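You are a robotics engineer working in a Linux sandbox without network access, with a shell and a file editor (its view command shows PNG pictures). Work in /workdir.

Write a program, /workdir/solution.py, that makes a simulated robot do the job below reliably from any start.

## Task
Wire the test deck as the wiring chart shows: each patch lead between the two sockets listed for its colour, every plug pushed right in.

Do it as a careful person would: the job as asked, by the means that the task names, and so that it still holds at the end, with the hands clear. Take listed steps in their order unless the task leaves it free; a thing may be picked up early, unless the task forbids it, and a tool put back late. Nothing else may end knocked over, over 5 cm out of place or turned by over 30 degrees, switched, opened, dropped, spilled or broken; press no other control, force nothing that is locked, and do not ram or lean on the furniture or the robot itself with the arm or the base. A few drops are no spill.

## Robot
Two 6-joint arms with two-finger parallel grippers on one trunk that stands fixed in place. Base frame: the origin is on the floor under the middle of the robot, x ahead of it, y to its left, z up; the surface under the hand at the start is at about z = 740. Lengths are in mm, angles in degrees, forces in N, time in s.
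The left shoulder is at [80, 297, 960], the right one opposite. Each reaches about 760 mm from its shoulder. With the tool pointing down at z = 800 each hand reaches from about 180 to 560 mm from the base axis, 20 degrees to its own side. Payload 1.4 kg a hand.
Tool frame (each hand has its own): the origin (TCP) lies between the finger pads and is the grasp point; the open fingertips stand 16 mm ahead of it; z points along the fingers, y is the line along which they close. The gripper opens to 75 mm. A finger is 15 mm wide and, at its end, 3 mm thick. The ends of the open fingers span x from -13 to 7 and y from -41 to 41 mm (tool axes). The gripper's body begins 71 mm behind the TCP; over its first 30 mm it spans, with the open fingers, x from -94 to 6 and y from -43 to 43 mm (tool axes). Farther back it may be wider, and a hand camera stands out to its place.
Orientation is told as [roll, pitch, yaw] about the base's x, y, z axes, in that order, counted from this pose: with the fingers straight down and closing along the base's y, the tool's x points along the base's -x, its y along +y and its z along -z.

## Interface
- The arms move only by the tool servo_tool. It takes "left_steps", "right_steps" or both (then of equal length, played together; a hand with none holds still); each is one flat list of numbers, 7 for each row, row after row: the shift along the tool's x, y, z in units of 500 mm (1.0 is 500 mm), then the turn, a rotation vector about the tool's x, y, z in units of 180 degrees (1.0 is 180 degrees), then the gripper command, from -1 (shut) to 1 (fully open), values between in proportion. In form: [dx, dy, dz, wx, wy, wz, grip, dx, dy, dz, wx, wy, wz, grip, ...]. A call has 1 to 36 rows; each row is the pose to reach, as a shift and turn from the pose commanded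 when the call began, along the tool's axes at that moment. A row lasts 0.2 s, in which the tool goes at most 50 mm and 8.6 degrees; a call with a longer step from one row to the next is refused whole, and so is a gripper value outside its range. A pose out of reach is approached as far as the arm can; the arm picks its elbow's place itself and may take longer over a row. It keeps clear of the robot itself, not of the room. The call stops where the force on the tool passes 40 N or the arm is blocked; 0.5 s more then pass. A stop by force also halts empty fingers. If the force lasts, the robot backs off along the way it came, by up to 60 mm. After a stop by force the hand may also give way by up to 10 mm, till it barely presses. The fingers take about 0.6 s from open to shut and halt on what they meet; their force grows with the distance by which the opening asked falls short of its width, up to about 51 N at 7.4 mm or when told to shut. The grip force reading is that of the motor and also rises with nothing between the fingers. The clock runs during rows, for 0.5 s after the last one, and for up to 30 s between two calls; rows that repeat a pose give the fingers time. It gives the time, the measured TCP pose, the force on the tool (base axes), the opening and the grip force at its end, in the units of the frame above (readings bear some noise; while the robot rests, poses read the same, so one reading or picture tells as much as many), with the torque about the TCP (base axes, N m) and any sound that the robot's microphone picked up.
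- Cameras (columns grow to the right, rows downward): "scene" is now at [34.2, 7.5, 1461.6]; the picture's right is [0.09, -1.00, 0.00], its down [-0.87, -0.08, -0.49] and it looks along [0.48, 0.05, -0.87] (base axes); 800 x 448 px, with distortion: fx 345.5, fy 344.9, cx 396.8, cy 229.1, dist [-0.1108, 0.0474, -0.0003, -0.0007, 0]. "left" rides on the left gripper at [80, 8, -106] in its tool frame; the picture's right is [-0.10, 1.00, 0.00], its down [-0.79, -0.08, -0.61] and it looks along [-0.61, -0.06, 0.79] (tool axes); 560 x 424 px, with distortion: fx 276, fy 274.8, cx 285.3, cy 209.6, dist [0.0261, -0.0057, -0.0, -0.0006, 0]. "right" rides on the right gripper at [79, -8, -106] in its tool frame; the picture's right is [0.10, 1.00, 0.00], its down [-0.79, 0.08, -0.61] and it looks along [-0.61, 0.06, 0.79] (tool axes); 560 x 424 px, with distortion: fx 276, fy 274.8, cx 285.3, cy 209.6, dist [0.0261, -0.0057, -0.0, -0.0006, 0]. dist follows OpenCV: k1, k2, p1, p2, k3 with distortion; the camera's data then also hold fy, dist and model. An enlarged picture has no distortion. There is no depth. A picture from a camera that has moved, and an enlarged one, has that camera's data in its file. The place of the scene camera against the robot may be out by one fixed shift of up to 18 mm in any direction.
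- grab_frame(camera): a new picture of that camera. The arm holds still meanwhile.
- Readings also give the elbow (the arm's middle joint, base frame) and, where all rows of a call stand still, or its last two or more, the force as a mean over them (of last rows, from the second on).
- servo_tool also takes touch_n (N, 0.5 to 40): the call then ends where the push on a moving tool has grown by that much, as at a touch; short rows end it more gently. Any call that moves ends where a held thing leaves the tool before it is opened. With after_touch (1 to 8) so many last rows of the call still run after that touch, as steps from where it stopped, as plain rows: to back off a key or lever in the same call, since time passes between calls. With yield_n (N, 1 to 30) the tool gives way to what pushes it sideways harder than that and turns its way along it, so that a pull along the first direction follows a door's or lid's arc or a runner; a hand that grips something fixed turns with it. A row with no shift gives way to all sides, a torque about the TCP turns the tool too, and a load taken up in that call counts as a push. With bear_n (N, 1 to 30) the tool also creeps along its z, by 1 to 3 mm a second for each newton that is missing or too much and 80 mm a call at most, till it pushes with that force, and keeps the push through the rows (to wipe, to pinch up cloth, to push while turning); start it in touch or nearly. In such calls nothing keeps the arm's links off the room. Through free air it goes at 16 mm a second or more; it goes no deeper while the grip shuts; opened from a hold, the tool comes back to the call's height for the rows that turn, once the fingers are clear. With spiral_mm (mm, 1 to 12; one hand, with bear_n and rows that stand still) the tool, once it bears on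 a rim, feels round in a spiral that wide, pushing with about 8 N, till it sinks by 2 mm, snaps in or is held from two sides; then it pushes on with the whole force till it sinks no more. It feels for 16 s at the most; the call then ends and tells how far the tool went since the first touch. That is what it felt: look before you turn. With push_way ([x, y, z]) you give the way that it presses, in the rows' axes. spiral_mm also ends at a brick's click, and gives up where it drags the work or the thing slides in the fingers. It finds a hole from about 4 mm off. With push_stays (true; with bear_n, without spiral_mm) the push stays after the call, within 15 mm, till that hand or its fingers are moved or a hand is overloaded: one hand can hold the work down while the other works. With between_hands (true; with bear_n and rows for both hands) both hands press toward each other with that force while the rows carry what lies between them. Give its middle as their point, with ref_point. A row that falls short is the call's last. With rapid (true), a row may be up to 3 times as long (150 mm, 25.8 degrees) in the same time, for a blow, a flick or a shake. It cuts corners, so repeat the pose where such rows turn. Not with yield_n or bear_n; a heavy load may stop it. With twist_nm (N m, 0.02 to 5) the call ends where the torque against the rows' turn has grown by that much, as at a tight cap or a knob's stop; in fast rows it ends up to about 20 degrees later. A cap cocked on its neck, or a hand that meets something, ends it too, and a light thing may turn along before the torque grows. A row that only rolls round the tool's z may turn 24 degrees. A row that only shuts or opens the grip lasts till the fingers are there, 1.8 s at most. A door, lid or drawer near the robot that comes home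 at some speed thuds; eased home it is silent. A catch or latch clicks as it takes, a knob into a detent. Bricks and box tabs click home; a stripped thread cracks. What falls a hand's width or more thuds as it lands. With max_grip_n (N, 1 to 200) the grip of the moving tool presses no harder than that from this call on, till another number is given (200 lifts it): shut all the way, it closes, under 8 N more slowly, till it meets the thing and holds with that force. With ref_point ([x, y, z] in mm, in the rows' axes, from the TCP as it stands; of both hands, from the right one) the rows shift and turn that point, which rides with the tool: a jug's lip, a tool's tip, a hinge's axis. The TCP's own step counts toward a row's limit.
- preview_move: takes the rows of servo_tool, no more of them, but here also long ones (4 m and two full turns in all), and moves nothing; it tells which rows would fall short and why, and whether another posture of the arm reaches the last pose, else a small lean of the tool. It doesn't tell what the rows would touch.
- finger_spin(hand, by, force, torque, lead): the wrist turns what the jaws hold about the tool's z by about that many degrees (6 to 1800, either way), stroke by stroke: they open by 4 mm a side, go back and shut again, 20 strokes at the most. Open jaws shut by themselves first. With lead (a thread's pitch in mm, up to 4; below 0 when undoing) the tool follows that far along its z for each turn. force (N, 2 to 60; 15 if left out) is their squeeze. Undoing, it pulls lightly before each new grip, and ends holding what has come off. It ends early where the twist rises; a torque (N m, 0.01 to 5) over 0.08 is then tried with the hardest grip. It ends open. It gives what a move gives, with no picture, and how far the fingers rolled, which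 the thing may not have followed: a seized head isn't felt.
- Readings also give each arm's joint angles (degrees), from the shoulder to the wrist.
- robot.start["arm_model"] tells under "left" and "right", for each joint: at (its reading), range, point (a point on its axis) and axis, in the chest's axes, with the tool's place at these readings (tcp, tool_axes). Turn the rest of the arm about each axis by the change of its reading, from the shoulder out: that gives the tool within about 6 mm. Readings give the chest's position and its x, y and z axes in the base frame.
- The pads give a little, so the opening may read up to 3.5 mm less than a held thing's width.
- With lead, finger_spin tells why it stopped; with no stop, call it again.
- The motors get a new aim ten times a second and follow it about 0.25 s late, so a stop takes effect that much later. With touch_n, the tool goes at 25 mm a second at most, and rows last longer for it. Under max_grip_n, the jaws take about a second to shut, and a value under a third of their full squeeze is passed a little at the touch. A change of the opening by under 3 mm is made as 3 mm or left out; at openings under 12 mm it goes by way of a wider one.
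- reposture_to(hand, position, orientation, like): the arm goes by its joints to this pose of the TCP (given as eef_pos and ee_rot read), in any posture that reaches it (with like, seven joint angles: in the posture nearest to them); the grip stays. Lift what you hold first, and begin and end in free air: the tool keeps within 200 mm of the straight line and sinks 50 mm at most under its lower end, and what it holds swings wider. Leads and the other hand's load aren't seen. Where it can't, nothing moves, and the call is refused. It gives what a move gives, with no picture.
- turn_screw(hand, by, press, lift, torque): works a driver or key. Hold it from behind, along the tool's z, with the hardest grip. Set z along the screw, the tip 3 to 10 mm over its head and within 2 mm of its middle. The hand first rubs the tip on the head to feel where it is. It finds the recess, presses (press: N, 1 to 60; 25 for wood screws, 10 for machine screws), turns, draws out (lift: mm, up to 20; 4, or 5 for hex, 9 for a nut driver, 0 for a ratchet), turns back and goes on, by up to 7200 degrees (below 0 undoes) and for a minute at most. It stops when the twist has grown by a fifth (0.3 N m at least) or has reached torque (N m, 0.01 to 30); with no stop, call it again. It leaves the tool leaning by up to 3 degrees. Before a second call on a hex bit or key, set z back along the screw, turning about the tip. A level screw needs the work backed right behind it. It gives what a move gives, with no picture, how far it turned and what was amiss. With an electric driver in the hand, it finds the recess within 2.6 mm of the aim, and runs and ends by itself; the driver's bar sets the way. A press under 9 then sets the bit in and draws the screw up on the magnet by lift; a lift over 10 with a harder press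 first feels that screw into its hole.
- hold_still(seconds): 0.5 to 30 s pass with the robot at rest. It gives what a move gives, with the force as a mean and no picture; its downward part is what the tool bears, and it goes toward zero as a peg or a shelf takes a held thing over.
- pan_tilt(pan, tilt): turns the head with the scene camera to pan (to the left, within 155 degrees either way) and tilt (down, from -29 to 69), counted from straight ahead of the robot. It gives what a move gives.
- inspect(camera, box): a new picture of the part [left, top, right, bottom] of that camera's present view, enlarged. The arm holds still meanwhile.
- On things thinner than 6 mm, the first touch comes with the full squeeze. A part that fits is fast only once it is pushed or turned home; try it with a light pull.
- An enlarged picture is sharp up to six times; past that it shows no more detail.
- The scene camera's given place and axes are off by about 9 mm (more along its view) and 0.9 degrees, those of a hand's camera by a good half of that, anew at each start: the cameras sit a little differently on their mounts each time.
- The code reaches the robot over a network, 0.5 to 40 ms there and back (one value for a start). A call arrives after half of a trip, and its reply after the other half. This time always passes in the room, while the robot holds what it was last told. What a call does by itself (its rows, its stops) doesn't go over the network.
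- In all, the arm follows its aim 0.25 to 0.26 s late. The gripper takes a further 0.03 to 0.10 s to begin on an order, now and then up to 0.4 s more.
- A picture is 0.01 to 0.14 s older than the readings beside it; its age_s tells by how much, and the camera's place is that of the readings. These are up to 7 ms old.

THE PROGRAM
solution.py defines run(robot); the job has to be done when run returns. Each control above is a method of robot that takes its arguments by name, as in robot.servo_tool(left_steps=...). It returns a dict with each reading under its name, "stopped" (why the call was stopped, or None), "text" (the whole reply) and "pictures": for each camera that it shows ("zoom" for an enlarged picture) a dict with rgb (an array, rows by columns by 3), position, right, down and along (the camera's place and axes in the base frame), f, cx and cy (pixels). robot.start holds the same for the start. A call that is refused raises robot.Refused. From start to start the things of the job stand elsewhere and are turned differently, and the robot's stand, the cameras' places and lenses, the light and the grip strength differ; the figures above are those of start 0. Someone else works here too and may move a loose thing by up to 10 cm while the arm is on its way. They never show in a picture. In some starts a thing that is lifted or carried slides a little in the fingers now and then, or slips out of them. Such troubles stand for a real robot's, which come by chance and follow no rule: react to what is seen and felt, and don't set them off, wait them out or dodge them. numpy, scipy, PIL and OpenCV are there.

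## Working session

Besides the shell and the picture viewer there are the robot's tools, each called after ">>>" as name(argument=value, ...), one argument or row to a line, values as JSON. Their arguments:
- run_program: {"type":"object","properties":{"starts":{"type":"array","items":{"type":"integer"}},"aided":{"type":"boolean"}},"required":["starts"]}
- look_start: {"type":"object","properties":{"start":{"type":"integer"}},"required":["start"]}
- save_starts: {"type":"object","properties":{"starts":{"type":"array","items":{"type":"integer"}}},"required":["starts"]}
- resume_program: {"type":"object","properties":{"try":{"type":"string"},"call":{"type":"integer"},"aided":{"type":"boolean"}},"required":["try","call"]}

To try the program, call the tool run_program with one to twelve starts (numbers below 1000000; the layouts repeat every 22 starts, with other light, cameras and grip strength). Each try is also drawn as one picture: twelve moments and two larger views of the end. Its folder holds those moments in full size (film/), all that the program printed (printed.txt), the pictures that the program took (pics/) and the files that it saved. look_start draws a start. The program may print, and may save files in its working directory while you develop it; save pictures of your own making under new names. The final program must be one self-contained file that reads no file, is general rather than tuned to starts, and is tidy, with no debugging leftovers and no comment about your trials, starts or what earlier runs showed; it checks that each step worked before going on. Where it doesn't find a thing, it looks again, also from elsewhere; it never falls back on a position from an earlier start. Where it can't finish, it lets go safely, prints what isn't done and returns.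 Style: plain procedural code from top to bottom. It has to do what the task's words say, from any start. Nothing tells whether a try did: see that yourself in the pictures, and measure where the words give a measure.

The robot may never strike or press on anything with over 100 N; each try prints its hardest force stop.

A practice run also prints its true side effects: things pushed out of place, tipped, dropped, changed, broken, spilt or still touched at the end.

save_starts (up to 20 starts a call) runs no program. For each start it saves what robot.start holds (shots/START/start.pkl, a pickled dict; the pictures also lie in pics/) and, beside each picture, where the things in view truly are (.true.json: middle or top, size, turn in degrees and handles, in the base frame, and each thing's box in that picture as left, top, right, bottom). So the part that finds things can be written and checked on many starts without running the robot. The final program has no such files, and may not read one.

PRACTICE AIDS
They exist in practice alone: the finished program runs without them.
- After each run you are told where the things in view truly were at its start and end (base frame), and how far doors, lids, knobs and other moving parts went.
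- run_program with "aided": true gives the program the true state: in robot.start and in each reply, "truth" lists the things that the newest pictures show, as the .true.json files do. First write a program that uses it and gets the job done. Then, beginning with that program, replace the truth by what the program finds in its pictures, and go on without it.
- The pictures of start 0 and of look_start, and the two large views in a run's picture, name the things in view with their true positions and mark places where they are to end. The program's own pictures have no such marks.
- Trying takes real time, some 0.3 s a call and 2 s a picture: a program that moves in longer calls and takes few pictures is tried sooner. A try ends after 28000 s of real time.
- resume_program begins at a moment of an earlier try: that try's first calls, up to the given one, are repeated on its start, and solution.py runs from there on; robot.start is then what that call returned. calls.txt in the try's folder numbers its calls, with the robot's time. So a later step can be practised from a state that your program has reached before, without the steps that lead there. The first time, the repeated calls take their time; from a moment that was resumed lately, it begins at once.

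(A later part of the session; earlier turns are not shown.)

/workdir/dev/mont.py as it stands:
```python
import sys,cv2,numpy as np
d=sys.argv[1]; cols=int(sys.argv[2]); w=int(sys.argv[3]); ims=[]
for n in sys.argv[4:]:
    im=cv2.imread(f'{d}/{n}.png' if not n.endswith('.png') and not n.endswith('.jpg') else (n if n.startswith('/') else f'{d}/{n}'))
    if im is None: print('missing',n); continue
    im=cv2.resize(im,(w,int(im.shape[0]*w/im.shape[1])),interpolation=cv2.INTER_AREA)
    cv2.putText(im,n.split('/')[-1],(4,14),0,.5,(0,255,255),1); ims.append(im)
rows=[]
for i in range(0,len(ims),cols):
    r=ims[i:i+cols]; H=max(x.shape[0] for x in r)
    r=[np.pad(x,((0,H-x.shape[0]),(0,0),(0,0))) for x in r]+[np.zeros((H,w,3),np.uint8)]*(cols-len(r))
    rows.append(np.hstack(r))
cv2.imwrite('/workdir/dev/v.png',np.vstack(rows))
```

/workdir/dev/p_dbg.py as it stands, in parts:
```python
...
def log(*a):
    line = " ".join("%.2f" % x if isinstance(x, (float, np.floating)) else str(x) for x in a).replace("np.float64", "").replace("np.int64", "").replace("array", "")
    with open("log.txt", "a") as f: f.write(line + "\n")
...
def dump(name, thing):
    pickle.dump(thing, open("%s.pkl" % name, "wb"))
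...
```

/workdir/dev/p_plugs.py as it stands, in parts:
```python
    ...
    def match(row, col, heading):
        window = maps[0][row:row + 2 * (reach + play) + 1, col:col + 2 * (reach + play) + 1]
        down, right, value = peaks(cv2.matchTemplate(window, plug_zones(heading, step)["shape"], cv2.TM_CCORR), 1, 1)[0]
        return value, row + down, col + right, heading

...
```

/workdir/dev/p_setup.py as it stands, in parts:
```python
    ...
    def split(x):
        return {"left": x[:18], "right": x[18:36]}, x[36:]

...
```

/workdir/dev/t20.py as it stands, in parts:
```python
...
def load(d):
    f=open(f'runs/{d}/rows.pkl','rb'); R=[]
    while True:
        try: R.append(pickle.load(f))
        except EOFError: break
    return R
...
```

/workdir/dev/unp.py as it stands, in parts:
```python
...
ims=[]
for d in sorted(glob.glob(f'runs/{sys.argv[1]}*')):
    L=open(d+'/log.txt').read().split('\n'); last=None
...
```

View /workdir/dev/v.png

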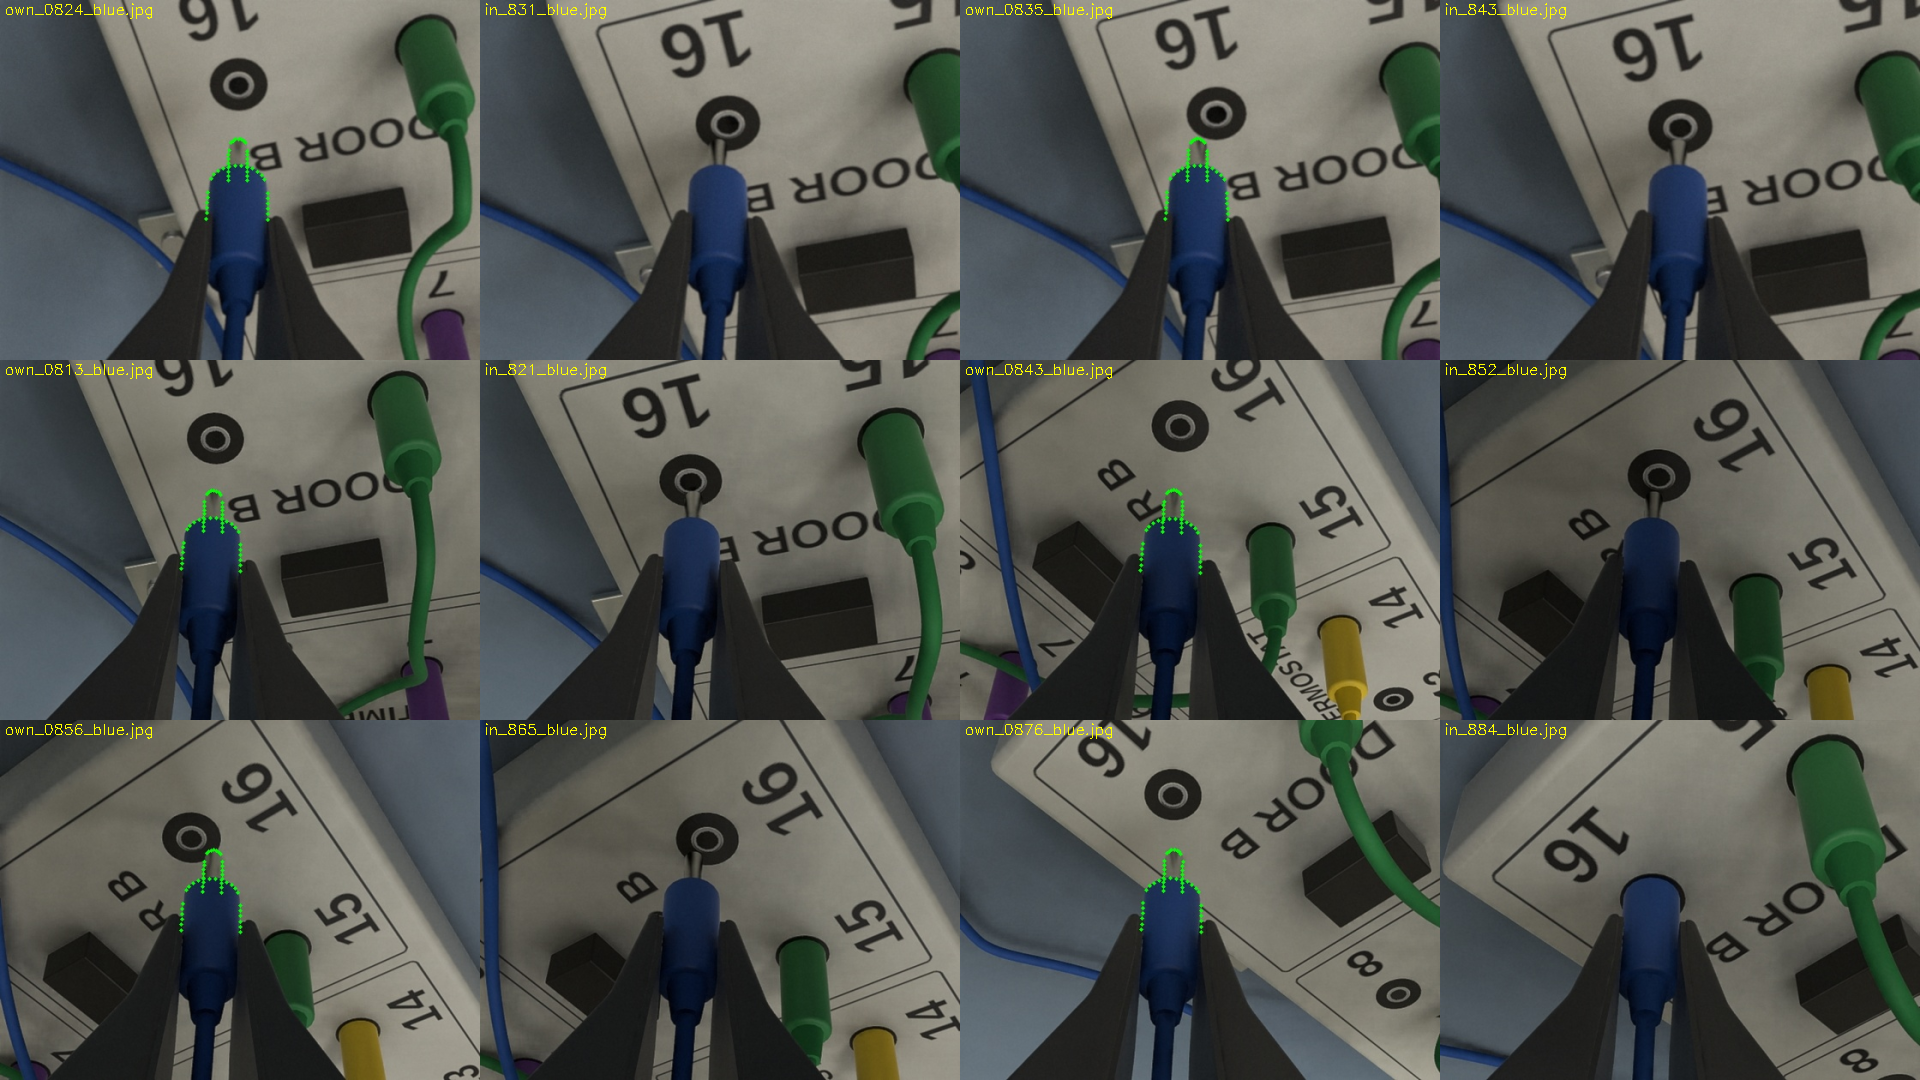

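```bash
cd /workdir; cat > dev/st8.py <<'E'
import sys,re,glob,numpy as np
np.set_printoptions(precision=2,suppress=True,linewidth=200)
num=lambda l:[float(x) for x in re.findall(r'-?\d+\.?\d*',l)]
rows=[]
for d in sorted(sum([glob.glob(f'runs/{a}*') for a in sys.argv[1:]],[])):
    cur=None;side=None;hand=None
    for l in open(f'{d}/log.txt'):
        if re.match(r'[a-z]+ t=',l): hand=l.split()[3][0]
        elif l.startswith('   side'): side=num(l)
        elif l.startswith('   socket'): sock=num(l)
        elif l.startswith('   own'): own=num(l)
        elif l.startswith('   aim'):
            cur=dict(d=d[-2:],hand=hand,side=side,sock=sock,own=own,aim=num(l),feel=[],push=[],snap=False); rows.append(cur)
        elif l.startswith('   in '): cur['in']=num(l)
        elif l.startswith('   feel'): cur['feel'].append(num(l))
        elif l.startswith('   push') and cur is not None: cur['push'].append(num(l)); cur['snap']|='snap' in l
import pickle; pickle.dump(rows,open('dev/st8.pkl','wb'))
print(len(rows))
def rot(h): h=np.radians(h); return np.array([[np.cos(h),-np.sin(h)],[np.sin(h),np.cos(h)]])
for name,sel in (('direct',lambda r:r['snap'] and not r['feel']),('one',lambda r:r['snap'] and len(r['feel'])==1),('two',lambda r:r['snap'] and len(r['feel'])==2),('fail',lambda r:not r['snap'])):
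    R=[r for r in rows if 'in' in r and r['push'] and sel(r)]
    M=np.array([[r['own'][3],r['sock'][3],*r['aim'][:3],*r['in'][:3],*(np.array(r['push'][0][1:3])@rot(r['aim'][3])),r['push'][-1][3],r['aim'][3]-r['aim'][4], r['side'][5], r['side'][7]] for r in R])
    print(name,len(R),'\n  own sockz aim3 in3 push_xy endz head-out fx fang\n ',M.mean(0),'\n ',M.std(0))
for d in sorted({r['d'] for r in rows}):
  for h in 'lr':
    R=[r for r in rows if r['d']==d and r['hand']==h and 'in' in r]
    if R: print(d,h,len(R),'own %.1f+-%.1f'%(np.mean([r['own'][3] for r in R]),np.std([r['own'][3] for r in R])),'rim',np.array([r['in'][2] for r in R if r['feel']]).round(1),'direct',sum(not r['feel'] for r in R), 'endz %.1f'%np.mean([r['push'][-1][3] for r in R if r['snap']]))
E
python3 dev/st8.py 031
```

```text
192
direct 102 
  own sockz aim3 in3 push_xy endz head-out fx fang
  [  0.28   0.1   -0.02  -0.13   3.76  -0.62  -0.14  -3.63  -0.65  -0.2  -16.38   3.04  -0.65  -0.39] 
  [ 1.59  0.81  0.67  0.68  1.04  0.88  0.6   0.9   0.84  0.67  2.05 53.97  3.12  1.05]
one 27 
  own sockz aim3 in3 push_xy endz head-out fx fang
  [ -0.6    0.19  -0.03  -0.06   3.99   0.24   0.16   0.72  -1.27   0.14 -15.85 -36.44  -1.08  -1.24] 
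  [ 0.97  0.86  0.75  0.88  1.14  0.73  1.18  1.47  0.81  1.13  1.58 49.37  2.56  0.97]
two 14 
  own sockz aim3 in3 push_xy endz head-out fx fang
  [ -0.96   0.12   0.16   0.08   4.02   0.24   0.05   0.97  -1.91   0.14 -14.52   3.37  -1.83  -1.46] 
  [ 1.39  0.66  0.54  0.58  0.55  0.97  0.82  1.8   1.05  1.09  1.06 58.58  2.27  1.08]
fail 49 
  own sockz aim3 in3 push_xy endz head-out fx fang
  [ -1.29   0.02  -0.08  -0.21   3.83   0.6    0.59   1.29   1.04   0.1   -0.54 -34.69  -1.38  -1.59] 
  [ 1.25  0.64  0.68  0.74  0.69  0.79  1.04  1.66  1.21  1.11  6.62 42.44  2.78  0.7 ]
34 l 11 own -0.1+-1.3 rim [ 1.1  0.2  1.4 -0.7] direct 7 endz -16.5
34 r 10 own -1.6+-1.1 rim [ 1.2  1.8  2.2 -2.5  2.2  2.   1.1  2.7  2.1] direct 1 endz -16.8
35 l 7 own 2.2+-1.2 rim [] direct 7 endz -16.5
35 r 12 own -0.6+-0.7 rim [ 0.6  0.9  1.7  2.4  0.7 -2.6] direct 6 endz -16.0
36 l 3 own 1.6+-0.4 rim [-0.8] direct 2 endz -17.0
36 r 6 own 0.1+-2.3 rim [ 2.4 -2.9  1.6 -2.8] direct 2 endz -17.0
37 l 6 own 0.2+-0.6 rim [ 0.5 -0.3] direct 4 endz -16.0
37 r 14 own -0.7+-0.7 rim [2.2 1.4 0.8 1.9 1.  2.  1.4 1.8] direct 6 endz -15.3
38 l 4 own 1.8+-1.4 rim [-1.5] direct 3 endz -19.1
38 r 15 own -1.3+-1.5 rim [ 2.2 -1.9  2.2  1.8  1.6  2. ] direct 9 endz -15.1
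40 l 11 own 1.5+-0.9 rim [1.5] direct 10 endz -17.2
40 r 10 own -1.4+-0.9 rim [2.  0.6 2.4 1.7 0.9 3.1 2.3 1.6] direct 2 endz -14.2
41 l 7 own 0.5+-0.3 rim [0.] direct 6 endz -16.1
42 l 5 own 1.4+-0.7 rim [] direct 5 endz -17.7
42 r 14 own -1.6+-1.1 rim [1.5 2.2 2.  1.7 0.7 1.  1.8 3.7 2.7 2.6 1.4 1.7] direct 2 endz -16.0
43 l 9 own -0.2+-1.3 rim [2.7 1.9 1.9 1.2] direct 5 endz -16.3
43 r 9 own -1.2+-0.6 rim [0.7 1.4 0.8 0. ] direct 5 endz -15.7
```

```bash
cd /workdir; cat > dev/st9.py <<'E'
import pickle,numpy as np
np.set_printoptions(precision=2,suppress=True,linewidth=200)
rows=[r for r in pickle.load(open('dev/st8.pkl','rb')) if 'in' in r and r['push']]
def rot(h): h=np.radians(h); return np.array([[np.cos(h),-np.sin(h)],[np.sin(h),np.cos(h)]])
first=[];last=None
for r in rows:
    r['first']= r['side'] is not last; last=r['side']
def reg(name,R,y,X):
    y=np.array([y(r) for r in R]); X=np.array([[1]+list(X(r)) for r in R]); c=np.linalg.lstsq(X,y,rcond=None)[0]
    print(name,len(R),'coef',c,'sd %.2f -> %.2f'%(y.std(),(y-X@c).std()))
R=[r for r in rows if r['first'] and r['feel'] and r['in'][2]>-1]
reg('rim~own',R,lambda r:r['in'][2],lambda r:[r['own'][3]])
reg('rim~own,sockz,Fz',R,lambda r:r['in'][2],lambda r:[r['own'][3],r['sock'][3],r['in'][5]])
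R=[r for r in rows if r['first'] and r['snap'] and len(r['push'])<=3]
px=lambda r:(np.array(r['push'][0][1:3])@rot(r['aim'][3]))
reg('endz~own',R,lambda r:r['push'][-1][3],lambda r:[r['own'][3]])
reg('endz~own,sockz',R,lambda r:r['push'][-1][3],lambda r:[r['own'][3],r['sock'][3]])
reg('px~own',R,lambda r:px(r)[0],lambda r:[r['own'][3]])
reg('px~own,sockz,hand,fang',R,lambda r:px(r)[0],lambda r:[r['own'][3],r['sock'][3],r['hand']=='r',r['side'][7]])
reg('px~own,sockz,endz',R,lambda r:px(r)[0],lambda r:[r['own'][3],r['sock'][3],r['push'][-1][3]+16])
R2=[r for r in R if not r['feel']]
reg('inx~own',R2,lambda r:r['in'][0],lambda r:[r['own'][3],r['sock'][3]])
reg('iny~own',R2,lambda r:r['in'][1],lambda r:[r['own'][2],np.sin(np.radians(r['aim'][3]-r['aim'][4]))])
reg('own~fang,hand',[r for r in rows if r['first']],lambda r:r['own'][3],lambda r:[r['side'][7],r['hand']=='r'])
for d in sorted({r['d'] for r in rows}):
  for h in 'lr':
    R=[r for r in rows if r['d']==d and r['hand']==h and r['first']]
    if R: print(d,h,len(R),'own',np.array([r['own'][3] for r in R]).round(1),'fang %.1f+-%.1f'%(np.mean([r['side'][7] for r in R]),np.std([r['side'][7] for r in R])), 'endz+own %.1f+-%.1f'%(lambda a:(np.mean(a),np.std(a)))([r['push'][-1][3]+r['own'][3] for r in R if r['snap']]))
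E
python3 dev/st9.py
```

```text
rim~own 58 coef [ 0.7 -0.5] sd 0.80 -> 0.61
rim~own,sockz,Fz 58 coef [ 0.22 -0.44 -0.32  0.14] sd 0.80 -> 0.52
endz~own 95 coef [-15.61  -0.66] sd 1.42 -> 0.88
endz~own,sockz 95 coef [-15.6   -0.65  -0.1 ] sd 1.42 -> 0.87
px~own 95 coef [-0.82  0.34] sd 0.98 -> 0.79
px~own,sockz,hand,fang 95 coef [-0.68  0.26 -0.12 -0.03  0.29] sd 0.98 -> 0.73
px~own,sockz,endz 95 coef [-0.88  0.47 -0.11  0.18] sd 0.98 -> 0.77
inx~own 76 coef [-0.65  0.31 -0.02] sd 0.92 -> 0.76
iny~own 76 coef [-0.11  0.02  0.2 ] sd 0.60 -> 0.58
own~fang,hand 160 coef [ 0.61  0.65 -1.17] sd 1.69 -> 1.30
34 l 11 own [ 1.5  0.4  1.3 -0.1 -0.7 -1.  -0.9  0.4  1.3 -0.6 -3.1] fang 0.2+-0.9 endz+own -16.6+-2.1
34 r 7 own [-0.2 -1.7 -2.8 -2.6 -1.6 -3.1 -2.7] fang -1.1+-0.2 endz+own -18.0+-1.7
35 l 6 own [2.1 0.1 4.3 1.3 2.5 2.8] fang 0.1+-0.3 endz+own -13.9+-1.8
35 r 9 own [-0.5  1.  -0.9 -0.3 -0.4 -0.6 -1.1 -1.8  0.1] fang -1.1+-1.3 endz+own -17.0+-2.2
36 l 3 own [1.6 1.1 2.1] fang -0.2+-0.2 endz+own -15.4+-0.4
36 r 4 own [-1.3 -1.8  5.  -1.1] fang -0.9+-0.4 endz+own -17.2+-0.8
37 l 5 own [ 0.2  0.2  0.5  0.4 -0.9] fang -0.5+-0.3 endz+own -16.4+-0.8
37 r 11 own [-1.2 -1.3 -1.2 -1.5 -1.5 -0.3 -1.2 -1.1  0.5  0.2 -1.3] fang -2.0+-0.5 endz+own -15.9+-1.0
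38 l 4 own [0.8 0.1 2.8 3.6] fang 0.1+-0.9 endz+own -17.3+-2.6
38 r 13 own [-3.2 -3.  -1.5 -2.2 -1.9 -1.8 -2.5 -2.3 -1.1  0.8  2.4 -1.7 -2.6] fang 0.1+-1.7 endz+own -16.5+-0.8
40 l 11 own [ 0.3  1.7 -0.1  1.4  0.4  1.1  2.1  1.7  2.9  2.5  2.4] fang -0.5+-0.5 endz+own -15.7+-1.0
40 r 7 own [-2.4 -1.7 -1.5 -1.6 -2.8 -1.9 -1.6] fang -2.6+-0.2 endz+own -16.0+-0.7
41 l 7 own [0.4 0.8 0.4 0.4 0.  1.2 0.5] fang -0.6+-0.5 endz+own -15.5+-1.2
42 l 5 own [0.9 2.5 0.6 0.8 2. ] fang -0.6+-0.4 endz+own -16.3+-1.6
42 r 9 own [-2.3 -2.7 -1.6 -1.9 -2.2 -2.7 -2.8 -2.5 -2.3] fang -2.0+-0.3 endz+own -18.5+-2.5
43 l 8 own [ 0.4 -2.   1.3 -1.6 -1.7 -0.6  1.2  1.3] fang -0.4+-0.9 endz+own -16.3+-1.5
43 r 9 own [-1.3 -0.9 -1.4 -2.  -1.8 -1.5 -1.5 -0.9  0.2] fang -0.9+-0.8 endz+own -16.9+-1.0
```

```bash
cd /workdir; ls runs/031_start38 | grep -v -E "^(side|own|pin|turned|in|deck|f|o|st)_"; awk '/^red t=.* #407/,/^yellow t=.* #458/' runs/031_start38/log.txt | cut -c1-150;  awk '/^yellow t=.* #351/,/^green t=.* #412/' runs/031_start34/log.txt | cut -c1-150 | tail -14; cat dev/x11.py
```

```text
calls.txt
film
film.png
log.txt
pics
printed.txt
rows.pkl
solution.py
trace.txt
red t=772 #407 left -12 -15 False True find_plugs cost 28.11 [-141.9  108.8] 198
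   plugs red 0.87 231,21 w196 c0.00 | 0.20 270,24 w140 c0.06
   plugs red 0.89 230,20 w196 c0.01 | 0.21 276,19 w340 c0.54
   down [-2.1 -0.5 -4.7]
   grip 10.40 57.40
   side #420 [-1.9  9.7 75. ] 0.49 [ 0.6 -2.2  0.5] 0.51
   pin 2.60 [-0.  -1.9 -0.4]
   turned 2.60 11.50 5.70 [-3.2, -0.8, 1.3] [ 0.4  0.1 -0.4]
   side #434 [ 1.2  9.7 11. ] 0.48 [-1.8 -2.8 -0.5] 0.49
   socket 21 [ 0.5  0.1 -0.1] [-0.  -0.   0.1]
   own #439 [ 0.  -0.1  0.1  0.   0. ] 0.43
   aim [ 0.2 -0.1  4. ] -60 -37.26
   in [-0.8 -1.1 -3.6] [0.1, -0.4, -0.8]
   push 14 [ -1.5  -0.4 -11.4] [-1.6, 1.1, 11.4] None
   push 23 [ -0.8  -2.3 -15.5] [-3.8, 3.1, 22.2] None
   push 30 [  0.3  -6.  -21.8] [-5.3, 4.3, 29.8] snap
   push 2 [  0.5  -5.2 -19. ] [-0.1, 0.8, 8.0] None
   open [0.2, -0.2, 1.6]
   likeness 99 57* 99 70* 99 95 64* 99 99 99 66* 99 99 99 99 99
   plugs yellow 0.73 372,-402 w174 c0.01 | 0.65 376,-350 w174 c0.00
yellow t=854 #458 right 0 0 False True find_plugs cost 0.00 [   5.9 -264.1] 174
   socket 20 [1.3 0.8 1.8] [ 0.3 -0.1  0. ]
   own #382 [ 0.  -0.4 -0.7  0.   0. ] 0.35
   aim [0.3 0.5 5.4] -60 -31.17
   in [-0.6 -1.5 -4.1] [2.5, -1.1, 3.5]
   push 14 [ -1.4  -0.2 -11.1] [0.3, -1.1, 11.7] None
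   push 23 [ -1.6  -0.1 -14.8] [-3.4, 0.8, 20.7] None
   push 30 [ -0.9  -4.6 -20.3] [-6.4, 3.4, 30.7] None
   push 30 [ -0.3  -5.8 -24. ] [-7.0, 3.5, 30.3] snap
   push 2 [  0.2  -5.5 -20.7] [-2.4, 0.9, 7.3] None
   open [-0.4, 0.4, 6.7]
   likeness 99 69* 96 64* 55* 99 71* 99 99 99 71* 99 99 67* 99 99
   plugs green 
   plugs green 0.93 616,-295 w196 c0.00 | 0.92 630,-345 w196 c0.01 | 0.29 749,-309 w24 c0.00
green t=665 #412 right 12 -15 False True find_plugs cost 17.21 [ 180.6 -355.7] 196


def true_tilt(hand):
    tool_view(hand, [200, 92, 380, 227])
    p = pose(hand)[0]
    t = [t for t in S.truth if t["name"] == S.colour + " banana plug" and length(np.array(t["centre"]) - p) < 60]
    c = [(c, d) for c, d in true_plugs(S.colour) if length(c - p) < 60]
    return (np.degrees(c[0][1][:2]), round(t[0]["centre"][2], 1)) if c else None


def run(robot):
    load_state(robot, glob.glob("/workdir/runs/027_start37/st_red_2*.pkl")[0])
    S.colour, hand, socket, S.robot.n = "red", "left", 10, 253
    S.opening = {"left": 0, "right": 24}
    S.lag = dict.fromkeys(SIDE, np.zeros(6))
    plug = np.array([-2.7, 0, 4.8, 10.5, 0])
    for method, heading in (("tilt", -40), ("both", -40), ("big", -40), ("lean", -40), ("both", 50), ("big", 50), ("lean", 50)):
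        top = on_deck(SOCKETS[socket])
        move({hand: [socket_pose(plug, heading, top, 22)]}, 20)
        top, plug = socket_seen(hand, socket), see_from_behind(hand, plug)
        log(method, heading, "plug", plug, "true tilt", true_tilt(hand), held_truth(hand, "red"))
        move({hand: [socket_pose(plug, heading, top, 7)]}, 15)
        find_hole(hand, plug, heading, top, -1.5)
        way = plug_axes(plug)[1]

        def report(tag):
            heard = S.now.get("heard")
            log("   ", tag, tip_offset(hand, plug, top), S.now[hand + "_contact_force"], S.now[hand + "_moment"], heard, S.now["stopped"], true_tilt(hand))
            return "snap" in (heard or "")

        def bear(force, spins, **more):
            play({hand: [(np.zeros(3), np.array(v, float)) for v in spins]}, bear_n=force, push_way=way.tolist(), **more)
            return report("bear %d" % force)
        still = [np.zeros(3)] * 11
        done = bear(14, still) or bear(23, still)
        ref = (pin_tip(plug) - 6 * way).tolist()
        for _ in range(0 if done else 4):
            ang = np.arange(0, 721, 45)
            size = {"tilt": 3, "both": 3, "big": 5, "lean": 2}[method]
            twist = 0 if method in ("tilt", "big") else 10
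            spins = [size * turn("z", a)[:, 0] + twist * np.sin(np.radians(a / 2)) * way for a in ang] + [np.zeros(3)] * 2
            if method == "lean":
                felt = pose(hand)[1].T @ S.now[hand + "_contact_force"]; aside = felt - way * (felt @ way)
                play({hand: [(min(1, (n + 1) / 5) * aside, v) for n, v in enumerate(spins)]}, bear_n=30, push_way=way.tolist(), ref_point=ref)
                if report("lean"): break
            elif bear(30, spins, ref_point=ref): break
        bear(2, still)
        pull_out(hand, plug, top)
import glob
```

```bash
cd /workdir; grep -E "^#(43[89]|44[0-9]|45[01]) " runs/031_start38/trace.txt | cut -c1-220; sed -n '438,452p' runs/031_start38/calls.txt | cut -c1-150; ls runs/031_start38/st_*; grep -E "^#(34[0-9]|35[0-3]|33[0-9]) " runs/031_start35/trace.txt | cut -c1-220
```

```text
#440 t826.8 r1667 l n2 insert p[421.2  26.1 826.4] e[ -0.4 -10.7 -60. ] F[0.3 0.6 0.3] op10.4 gf57   
#441 t829.3 r1672 l n10 settle p[421.8  26.3 821.7] e[  0.1 -10.9 -60.5] F[-1.1  0.5 -0.3] op10.4 gf57   
#442 t831.8 r1676 l n10 settle p[422.5  26.  824.5] e[ -0.1 -11.  -60.1] F[-0.7  0.4 -0.4] op10.4 gf57   
#443 t835.1 r1683 l n14 find_hole p[420.6  26.8 816.9] e[  0.2 -11.7 -60. ] F[ 0.1 -0.4 -0.8] op10.4 gf57   
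#444 t837.8 r1689 l n11 push_home p[420.1  26.5 809. ] e[  0.4 -12.1 -60. ] F[-1.6  1.1 11.4] op10.4 gf56 {'bear_n': 14, 'ref_point': [4.436487668487865, -0.09999999999999987, 42.46840082263151]}  
#445 t840.5 r1696 l n11 push_home p[420.6  24.9 804.9] e[  0.5 -12.6 -59.8] F[-3.8  3.1 22.2] op10.4 gf57 {'bear_n': 23, 'ref_point': [4.436487668487865, -0.09999999999999987, 42.46840082263151]}  
#446 t844.9 r1708 l n19 push_home p[422.2  22.1 798.5] e[ -0.7 -13.2 -58.7] F[-5.3  4.3 29.8] op10.4 gf57 {'bear_n': 30, 'ref_point': [4.436487668487865, -0.09999999999999987, 42.46840082263151]}  snap
#448 t847.6 r1716 l n11 push_home p[422.2  22.8 801.3] e[ -0.4 -13.3 -58.9] F[-0.1  0.8  8. ] op10.4 gf57 {'bear_n': 2, 'ref_point': [4.436487668487865, -0.09999999999999987, 42.46840082263151]}  
#449 t848.9 r1719 l n3 set_grip p[421.9  24.7 796.6] e[  0.1 -13.1 -59.3] F[ 0.2 -0.2  1.6] op24.4 gf0   
#450 t851.0 r1721 l n8 plug_in p[395.5  67.3 943.5] e[  4.3  -7.1 -60.2] F[-0.7  2.  -2.1] op24.4 gf0   
#451 t853.6 r1723 l n10 empty_sockets p[332.1 388.8 980.5] e[ 0.3 -0.2 -0.4] F[3.2 0.2 1. ] op24.4 gf0   
#451 t853.6 r1723 r n10 empty_sockets p[ 332.3 -389.7  979.2] e[ 0.2 -0.2 -0. ] F[ 2.  -1.2  0.5] op23.7 gf0   
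438 825.4 s inspect
439 825.7 s inspect
440 826.8 s servo_tool
441 829.3 s servo_tool
442 831.8 s servo_tool
443 835.1 s servo_tool
444 837.8 s servo_tool
445 840.5 s servo_tool
446 844.9 s servo_tool
447 844.9 s inspect
448 847.6 s servo_tool
449 848.9 s servo_tool
450 851.0 s servo_tool
451 853.6 s servo_tool
452 853.6 s inspect
runs/031_start38/st_black_1040.pkl
runs/031_start38/st_black_1099.pkl
runs/031_start38/st_blue_921.pkl
runs/031_start38/st_blue_942.pkl
runs/031_start38/st_blue_991.pkl
runs/031_start38/st_green_660.pkl
runs/031_start38/st_green_724.pkl
runs/031_start38/st_green_757.pkl
runs/031_start38/st_green_775.pkl
runs/031_start38/st_orange_1150.pkl
runs/031_start38/st_orange_1196.pkl
runs/031_start38/st_purple_105.pkl
runs/031_start38/st_purple_173.pkl
runs/031_start38/st_purple_53.pkl
runs/031_start38/st_purple_84.pkl
runs/031_start38/st_red_255.pkl
runs/031_start38/st_red_302.pkl
runs/031_start38/st_red_334.pkl
runs/031_start38/st_red_367.pkl
runs/031_start38/st_red_402.pkl
runs/031_start38/st_white_825.pkl
runs/031_start38/st_white_873.pkl
runs/031_start38/st_yellow_453.pkl
runs/031_start38/st_yellow_499.pkl
runs/031_start38/st_yellow_530.pkl
runs/031_start38/st_yellow_561.pkl
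runs/031_start38/st_yellow_592.pkl
runs/031_start38/st_yellow_610.pkl
#330 t546.8 r825 l n11 push_home p[483.6  78.4 811.2] e[ -7.2 -12.2 -58.5] F[-2.6  1.2  5.3] op10.7 gf55 {'bear_n': 2, 'ref_point': [0.4725552799524131, 1.8917310096006548, 39.37051864591057]}  
#331 t547.9 r828 l n3 insert p[483.   77.5 813.2] e[ -8.2 -10.3 -59. ] F[-1.3 -0.4 -4.2] op10.7 gf55   
#332 t549.0 r830 l n3 move p[482.   79.8 847.9] e[ -8.  -10.9 -58.2] F[ 0.7 -1.2 -1.3] op10.7 gf55   
#335 t550.6 r835 l n3 insert p[481.1  80.6 834.9] e[ -9.  -10.3 -58. ] F[-0.2  0.4  1.6] op10.7 gf55   
#336 t553.1 r840 l n10 settle p[484.3  78.7 824.8] e[ -8.6 -10.8 -57.9] F[-1.7  1.3 -1.4] op10.7 gf55   
#337 t556.4 r848 l n14 find_hole p[484.   78.8 814.3] e[ -7.5 -11.7 -58.9] F[ 0.6 -0.2  0.3] op10.7 gf55   
#338 t559.1 r854 l n11 push_home p[483.5  78.2 810.4] e[ -7.5 -11.9 -58.9] F[ 1.   0.7 12.2] op10.7 gf55 {'bear_n': 14, 'ref_point': [0.9495777683937763, 0.6917310096006546, 41.82458660452974]}  
#339 t561.8 r863 l n11 push_home p[483.7  77.9 808.7] e[ -7.4 -12.  -58.6] F[-1.6  0.7 20.3] op10.7 gf55 {'bear_n': 23, 'ref_point': [0.9495777683937763, 0.6917310096006546, 41.82458660452974]}  
#340 t566.2 r874 l n19 push_home p[483.   74.5 798.9] e[ -8.9 -12.5 -57.6] F[-5.6  4.2 28.7] op11.7 gf55 {'bear_n': 30, 'ref_point': [0.9495777683937763, 0.6917310096006546, 41.82458660452974]}  
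#341 t570.5 r885 l n19 push_home p[484.3  74.4 792.7] e[ -7.5 -11.9 -58.1] F[-6.1  1.1 29.5] op11.7 gf55 {'bear_n': 30, 'ref_point': [0.9495777683937763, 0.6917310096006546, 41.82458660452974]}  
#342 t574.3 r895 l n19 push_home p[482.9  73.8 790.8] e[ -4.9 -14.7 -51.3] F[-2.  -2.   3.5] op11.2 gf55 {'bear_n': 30, 'ref_point': [0.9495777683937763, 0.6917310096006546, 41.82458660452974]} stopped in row 17 (left ha
#344 t577.0 r903 l n11 push_home p[483.1  73.6 791. ] e[ -4.8 -14.8 -51.4] F[-2.3 -1.1  3.8] op11.2 gf55 {'bear_n': 2, 'ref_point': [0.9495777683937763, 0.6917310096006546, 41.82458660452974]}  
#345 t578.9 r909 l n7 pull_out p[482.8  73.7 792.3] e[ -4.8 -14.7 -51.5] F[ 0.7 -3.7 -6.1] op11.2 gf55 {'bear_n': 8}  
#346 t580.9 r914 l n7 pull_out p[482.   73.9 793.8] e[ -4.7 -14.4 -51.8] F[  0.   -3.7 -12.9] op11.2 gf55 {'bear_n': 14}  
#347 t582.8 r920 l n7 pull_out p[482.   74.2 794.5] e[ -4.5 -14.4 -52.1] F[  0.6  -3.  -17.5] op10.9 gf55 {'bear_n': 20}  
#348 t584.7 r925 l n7 pull_out p[481.9  74.2 795.5] e[ -4.4 -14.3 -52.4] F[ -0.2  -2.9 -24.8] op10.9 gf55 {'bear_n': 25}  
#349 t586.6 r930 l n7 pull_out p[481.9  74.3 796.1] e[ -4.4 -14.2 -52.6] F[ -0.5  -2.4 -28.5] op10.9 gf55 {'bear_n': 30}  
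#350 t588.5 r935 l n7 pull_out p[482.   74.1 796.5] e[ -4.4 -14.  -52.7] F[ -1.3  -3.  -29.5] op10.9 gf55 {'bear_n': 30}  
#351 t591.5 r944 l n12 pull_out p[482.5  73.9 793.8] e[ -4.3 -14.1 -52.7] F[ 2.3 -3.8 -8.3] op10.9 gf55 {'bear_n': 2}  
#352 t592.8 r947 l n3 set_grip p[475.6  77.8 802.8] e[ -5.9 -13.  -51.6] F[ 1.7 -1.1 -1.9] op23.9 gf0   
#353 t593.9 r947 l n3 set_grip p[475.7  77.9 802.9] e[ -5.9 -13.1 -51.6] F[ 1.1 -0.9 -1.5] op23.9 gf0   
```

```bash
cd /workdir; R=/workdir/runs; ls $R/031_start38/in_*red.jpg $R/031_start34/in_3*yellow.jpg $R/031_start42/in_*red.jpg $R/031_start35/in_*red.jpg; python3 dev/mont.py x 4 480 $R/031_start38/own_0439_red.jpg $R/031_start38/in_447_red.jpg $R/031_start38/in_398_red.jpg $(ls $R/031_start34/in_3*yellow.jpg) $(ls $R/031_start42/in_*red.jpg) $R/031_start35/in_343_red.jpg
```

```text
/workdir/runs/031_start34/in_343_yellow.jpg
/workdir/runs/031_start34/in_391_yellow.jpg
/workdir/runs/031_start35/in_285_red.jpg
/workdir/runs/031_start35/in_329_red.jpg
/workdir/runs/031_start35/in_343_red.jpg
/workdir/runs/031_start38/in_299_red.jpg
/workdir/runs/031_start38/in_331_red.jpg
/workdir/runs/031_start38/in_364_red.jpg
/workdir/runs/031_start38/in_399_red.jpg
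/workdir/runs/031_start38/in_447_red.jpg
/workdir/runs/031_start42/in_420_red.jpg
/workdir/runs/031_start42/in_469_red.jpg
missing /workdir/runs/031_start38/in_398_red.jpg[ WARN:0@0.022] global loadsave.cpp:275 findDecoder imread_('/workdir/runs/031_start38/in_398_red.jpg'): can't open/read file: check file path/integrity
```

View /workdir/dev/v.png

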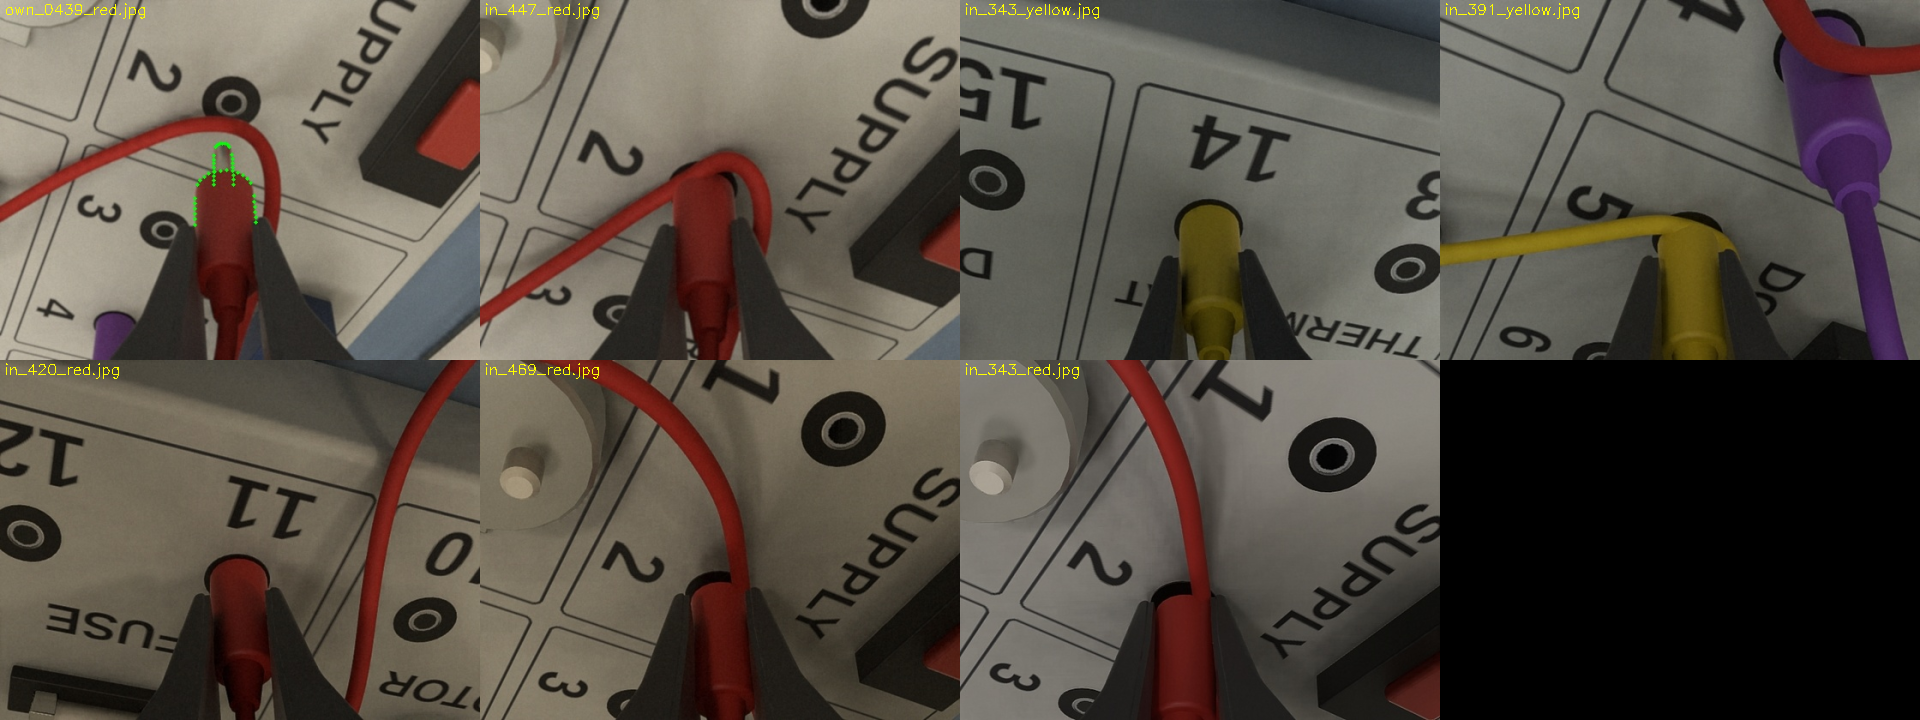

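```bash
cd /workdir; cat > dev/rear.py <<'E'
import sys,re,glob,pickle,cv2,numpy as np
num=lambda l:[float(x) for x in re.findall(r'-?\d+\.?\d*',l)]
ims=[]
for d in sorted(glob.glob(f'runs/{sys.argv[1]}*')):
    for l in open(f'{d}/log.txt'):
        if re.match(r'[a-z]+ t=',l): col=l.split()[0]; hand=l.split()[3][0]; way=num(l)[-1]
        elif l.startswith('   own'): n=int(num(l)[0])
        elif l.startswith('   aim'):
            h=num(l)[3]
            f=glob.glob(f'{d}/deck_{n-1:04d}_*.pkl')
            if not f: continue
            v=pickle.load(open(f[0],'rb'))
            if v['socket']>=8 or col=='purple': continue
            im=cv2.imdecode(v['rgb'],1)[:,:,::-1]; H,W=im.shape[:2]
            im=cv2.resize(im[int(H*.08):int(H*.72),int(W*.22):int(W*.82)],(240,194),interpolation=cv2.INTER_AREA)
            im=np.clip(im*(170/np.percentile(im,80)),0,255).astype(np.uint8)
            cv2.putText(im,f'{d[-2:]} #{n} {hand} h{h:.0f} w{way:.0f}',(2,12),0,.45,(0,255,255),1); ims.append((col,im))
ims=[im for c,im in sorted(ims,key=lambda x:x[0])]
ims+= [np.zeros_like(ims[0])]*(-len(ims)%8)
cv2.imwrite('dev/v.png',np.vstack([np.hstack(ims[i:i+8]) for i in range(0,len(ims),8)]))
print(len(ims))
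E
python3 dev/rear.py 031
```

```text
56
```

View /workdir/dev/v.png

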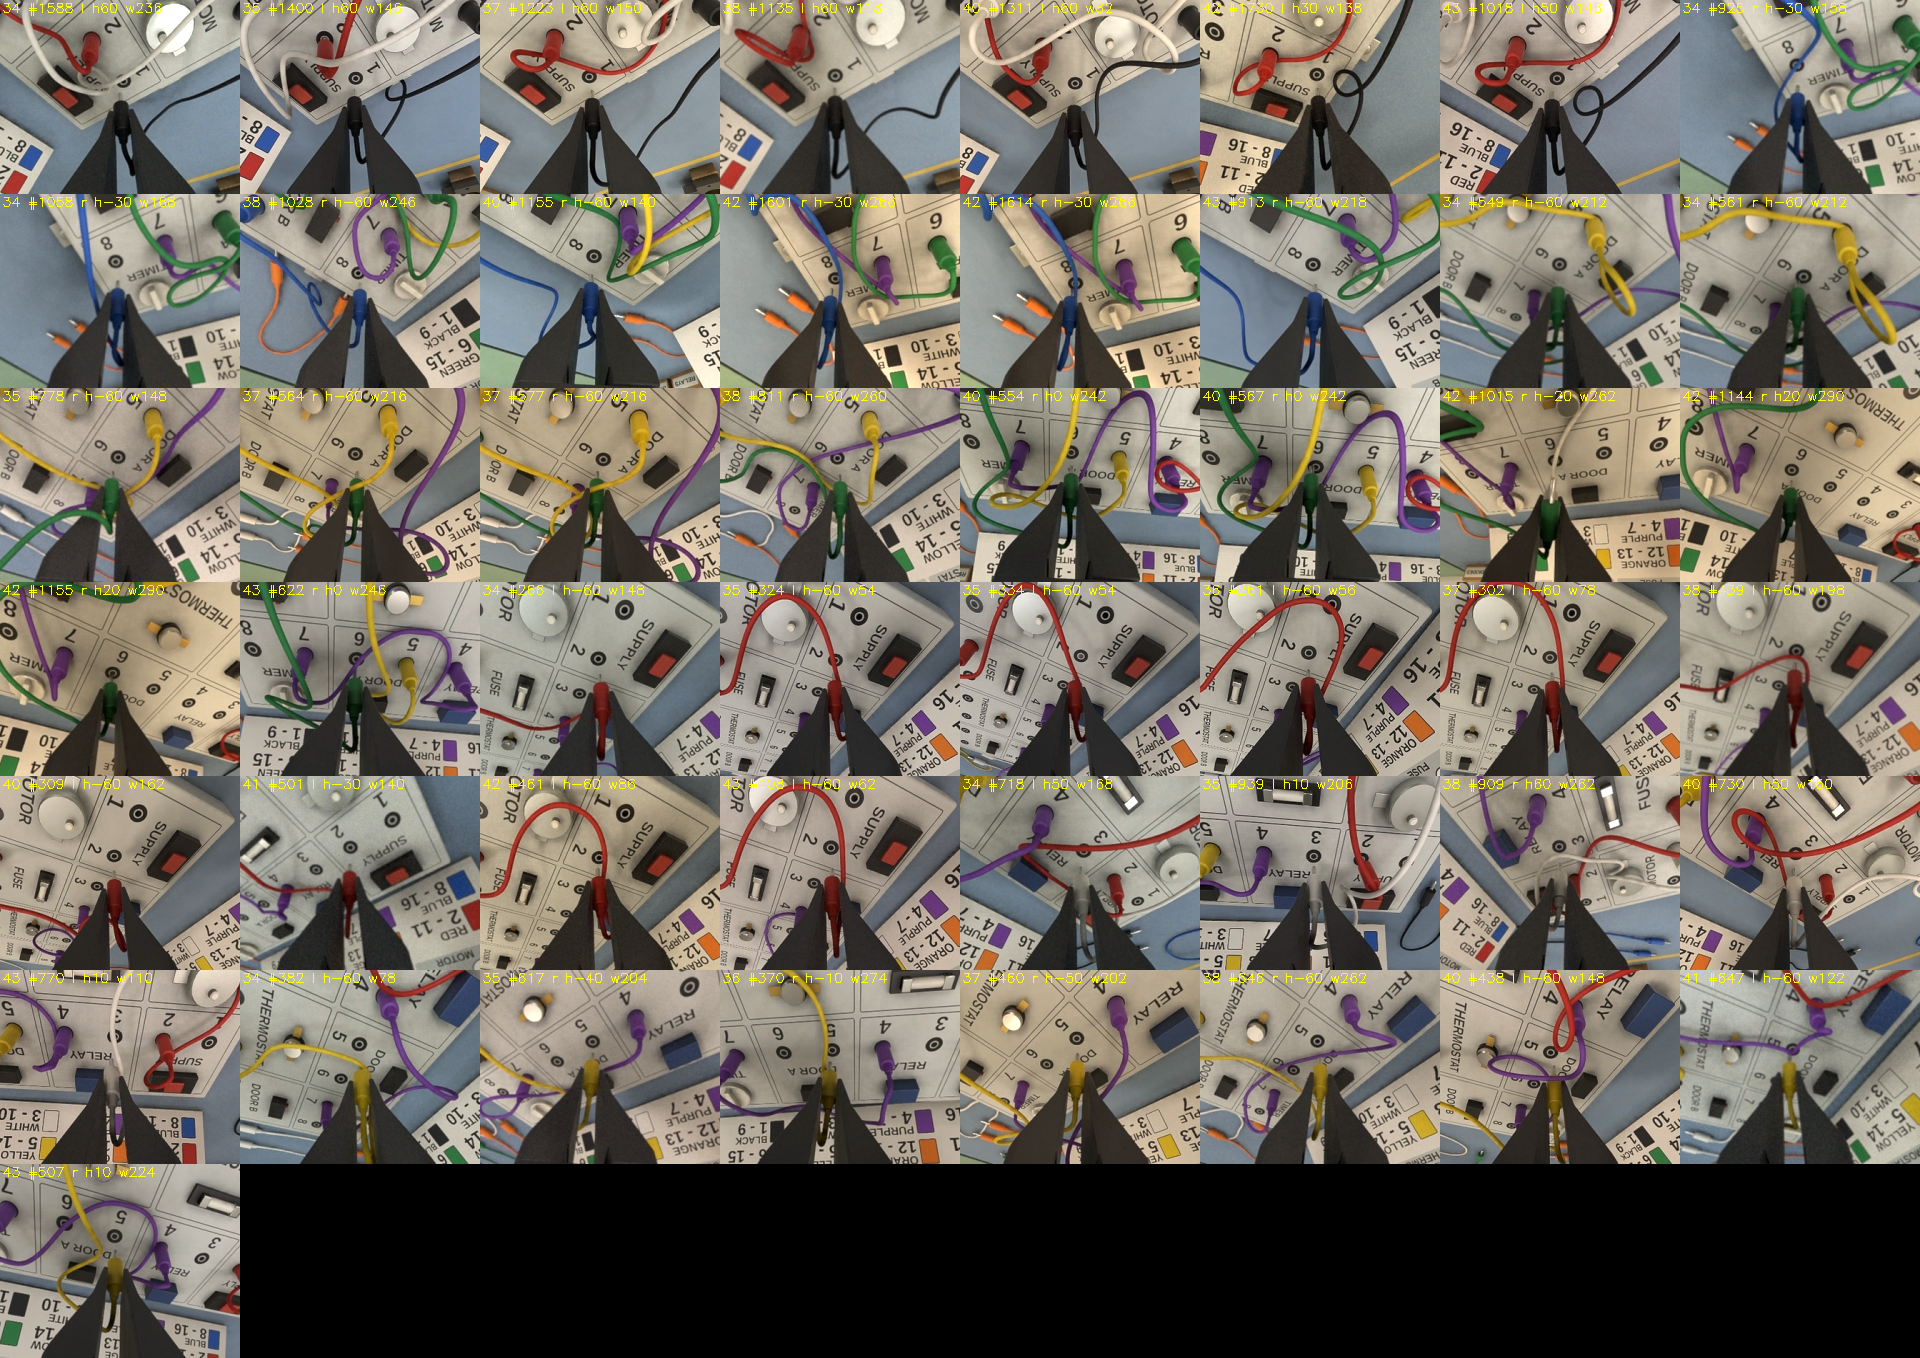

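```bash
cd /workdir; ls runs | cut -c1-3 | uniq -c | tail -12; python3 - <<'E'
import glob,re,collections
num=lambda l:[float(x) for x in re.findall(r'-?\d+\.?\d*',l)]
for run in ('025','026','027','031'):
    C=collections.Counter()
    for d in sorted(glob.glob(f'runs/{run}*')):
        seq=[]
        for l in open(f'{d}/log.txt'):
            if l.startswith('   aim'): seq=[]; h=num(l)[3]
            if l.startswith('   push') :
                n=num(l)
                if n[0]==2: 
                    if len(seq)>2 or (len(seq)==2 and not seq[-1][2]): print(d[5:],col,h,[(f,z,'!' if s else '',xy) for f,z,s,xy in seq]) if run!='025' else 0
                    if seq: C[(len(seq),seq[-1][0],seq[-1][2])]+=1
                    seq=[]
                else: seq.append((int(n[0]),n[3],'snap' in l,round((n[1]**2+n[2]**2)**.5,1)))
            if re.match(r'[a-z]+ t=',l): col=l.split()[0][:3]+l.split()[2]
    print(run,sorted(C.items()))
E
```

```text
      3 020
      4 021
      6 022
      3 023
      2 024
      6 025
      1 026
      6 027
      1 028
      1 029
      1 030
      9 031
025 []Traceback (most recent call last):
  File "<stdin>", line 7, in <module>
FileNotFoundError: [Errno 2] No such file or directory: 'runs/026_start37/log.txt'
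```

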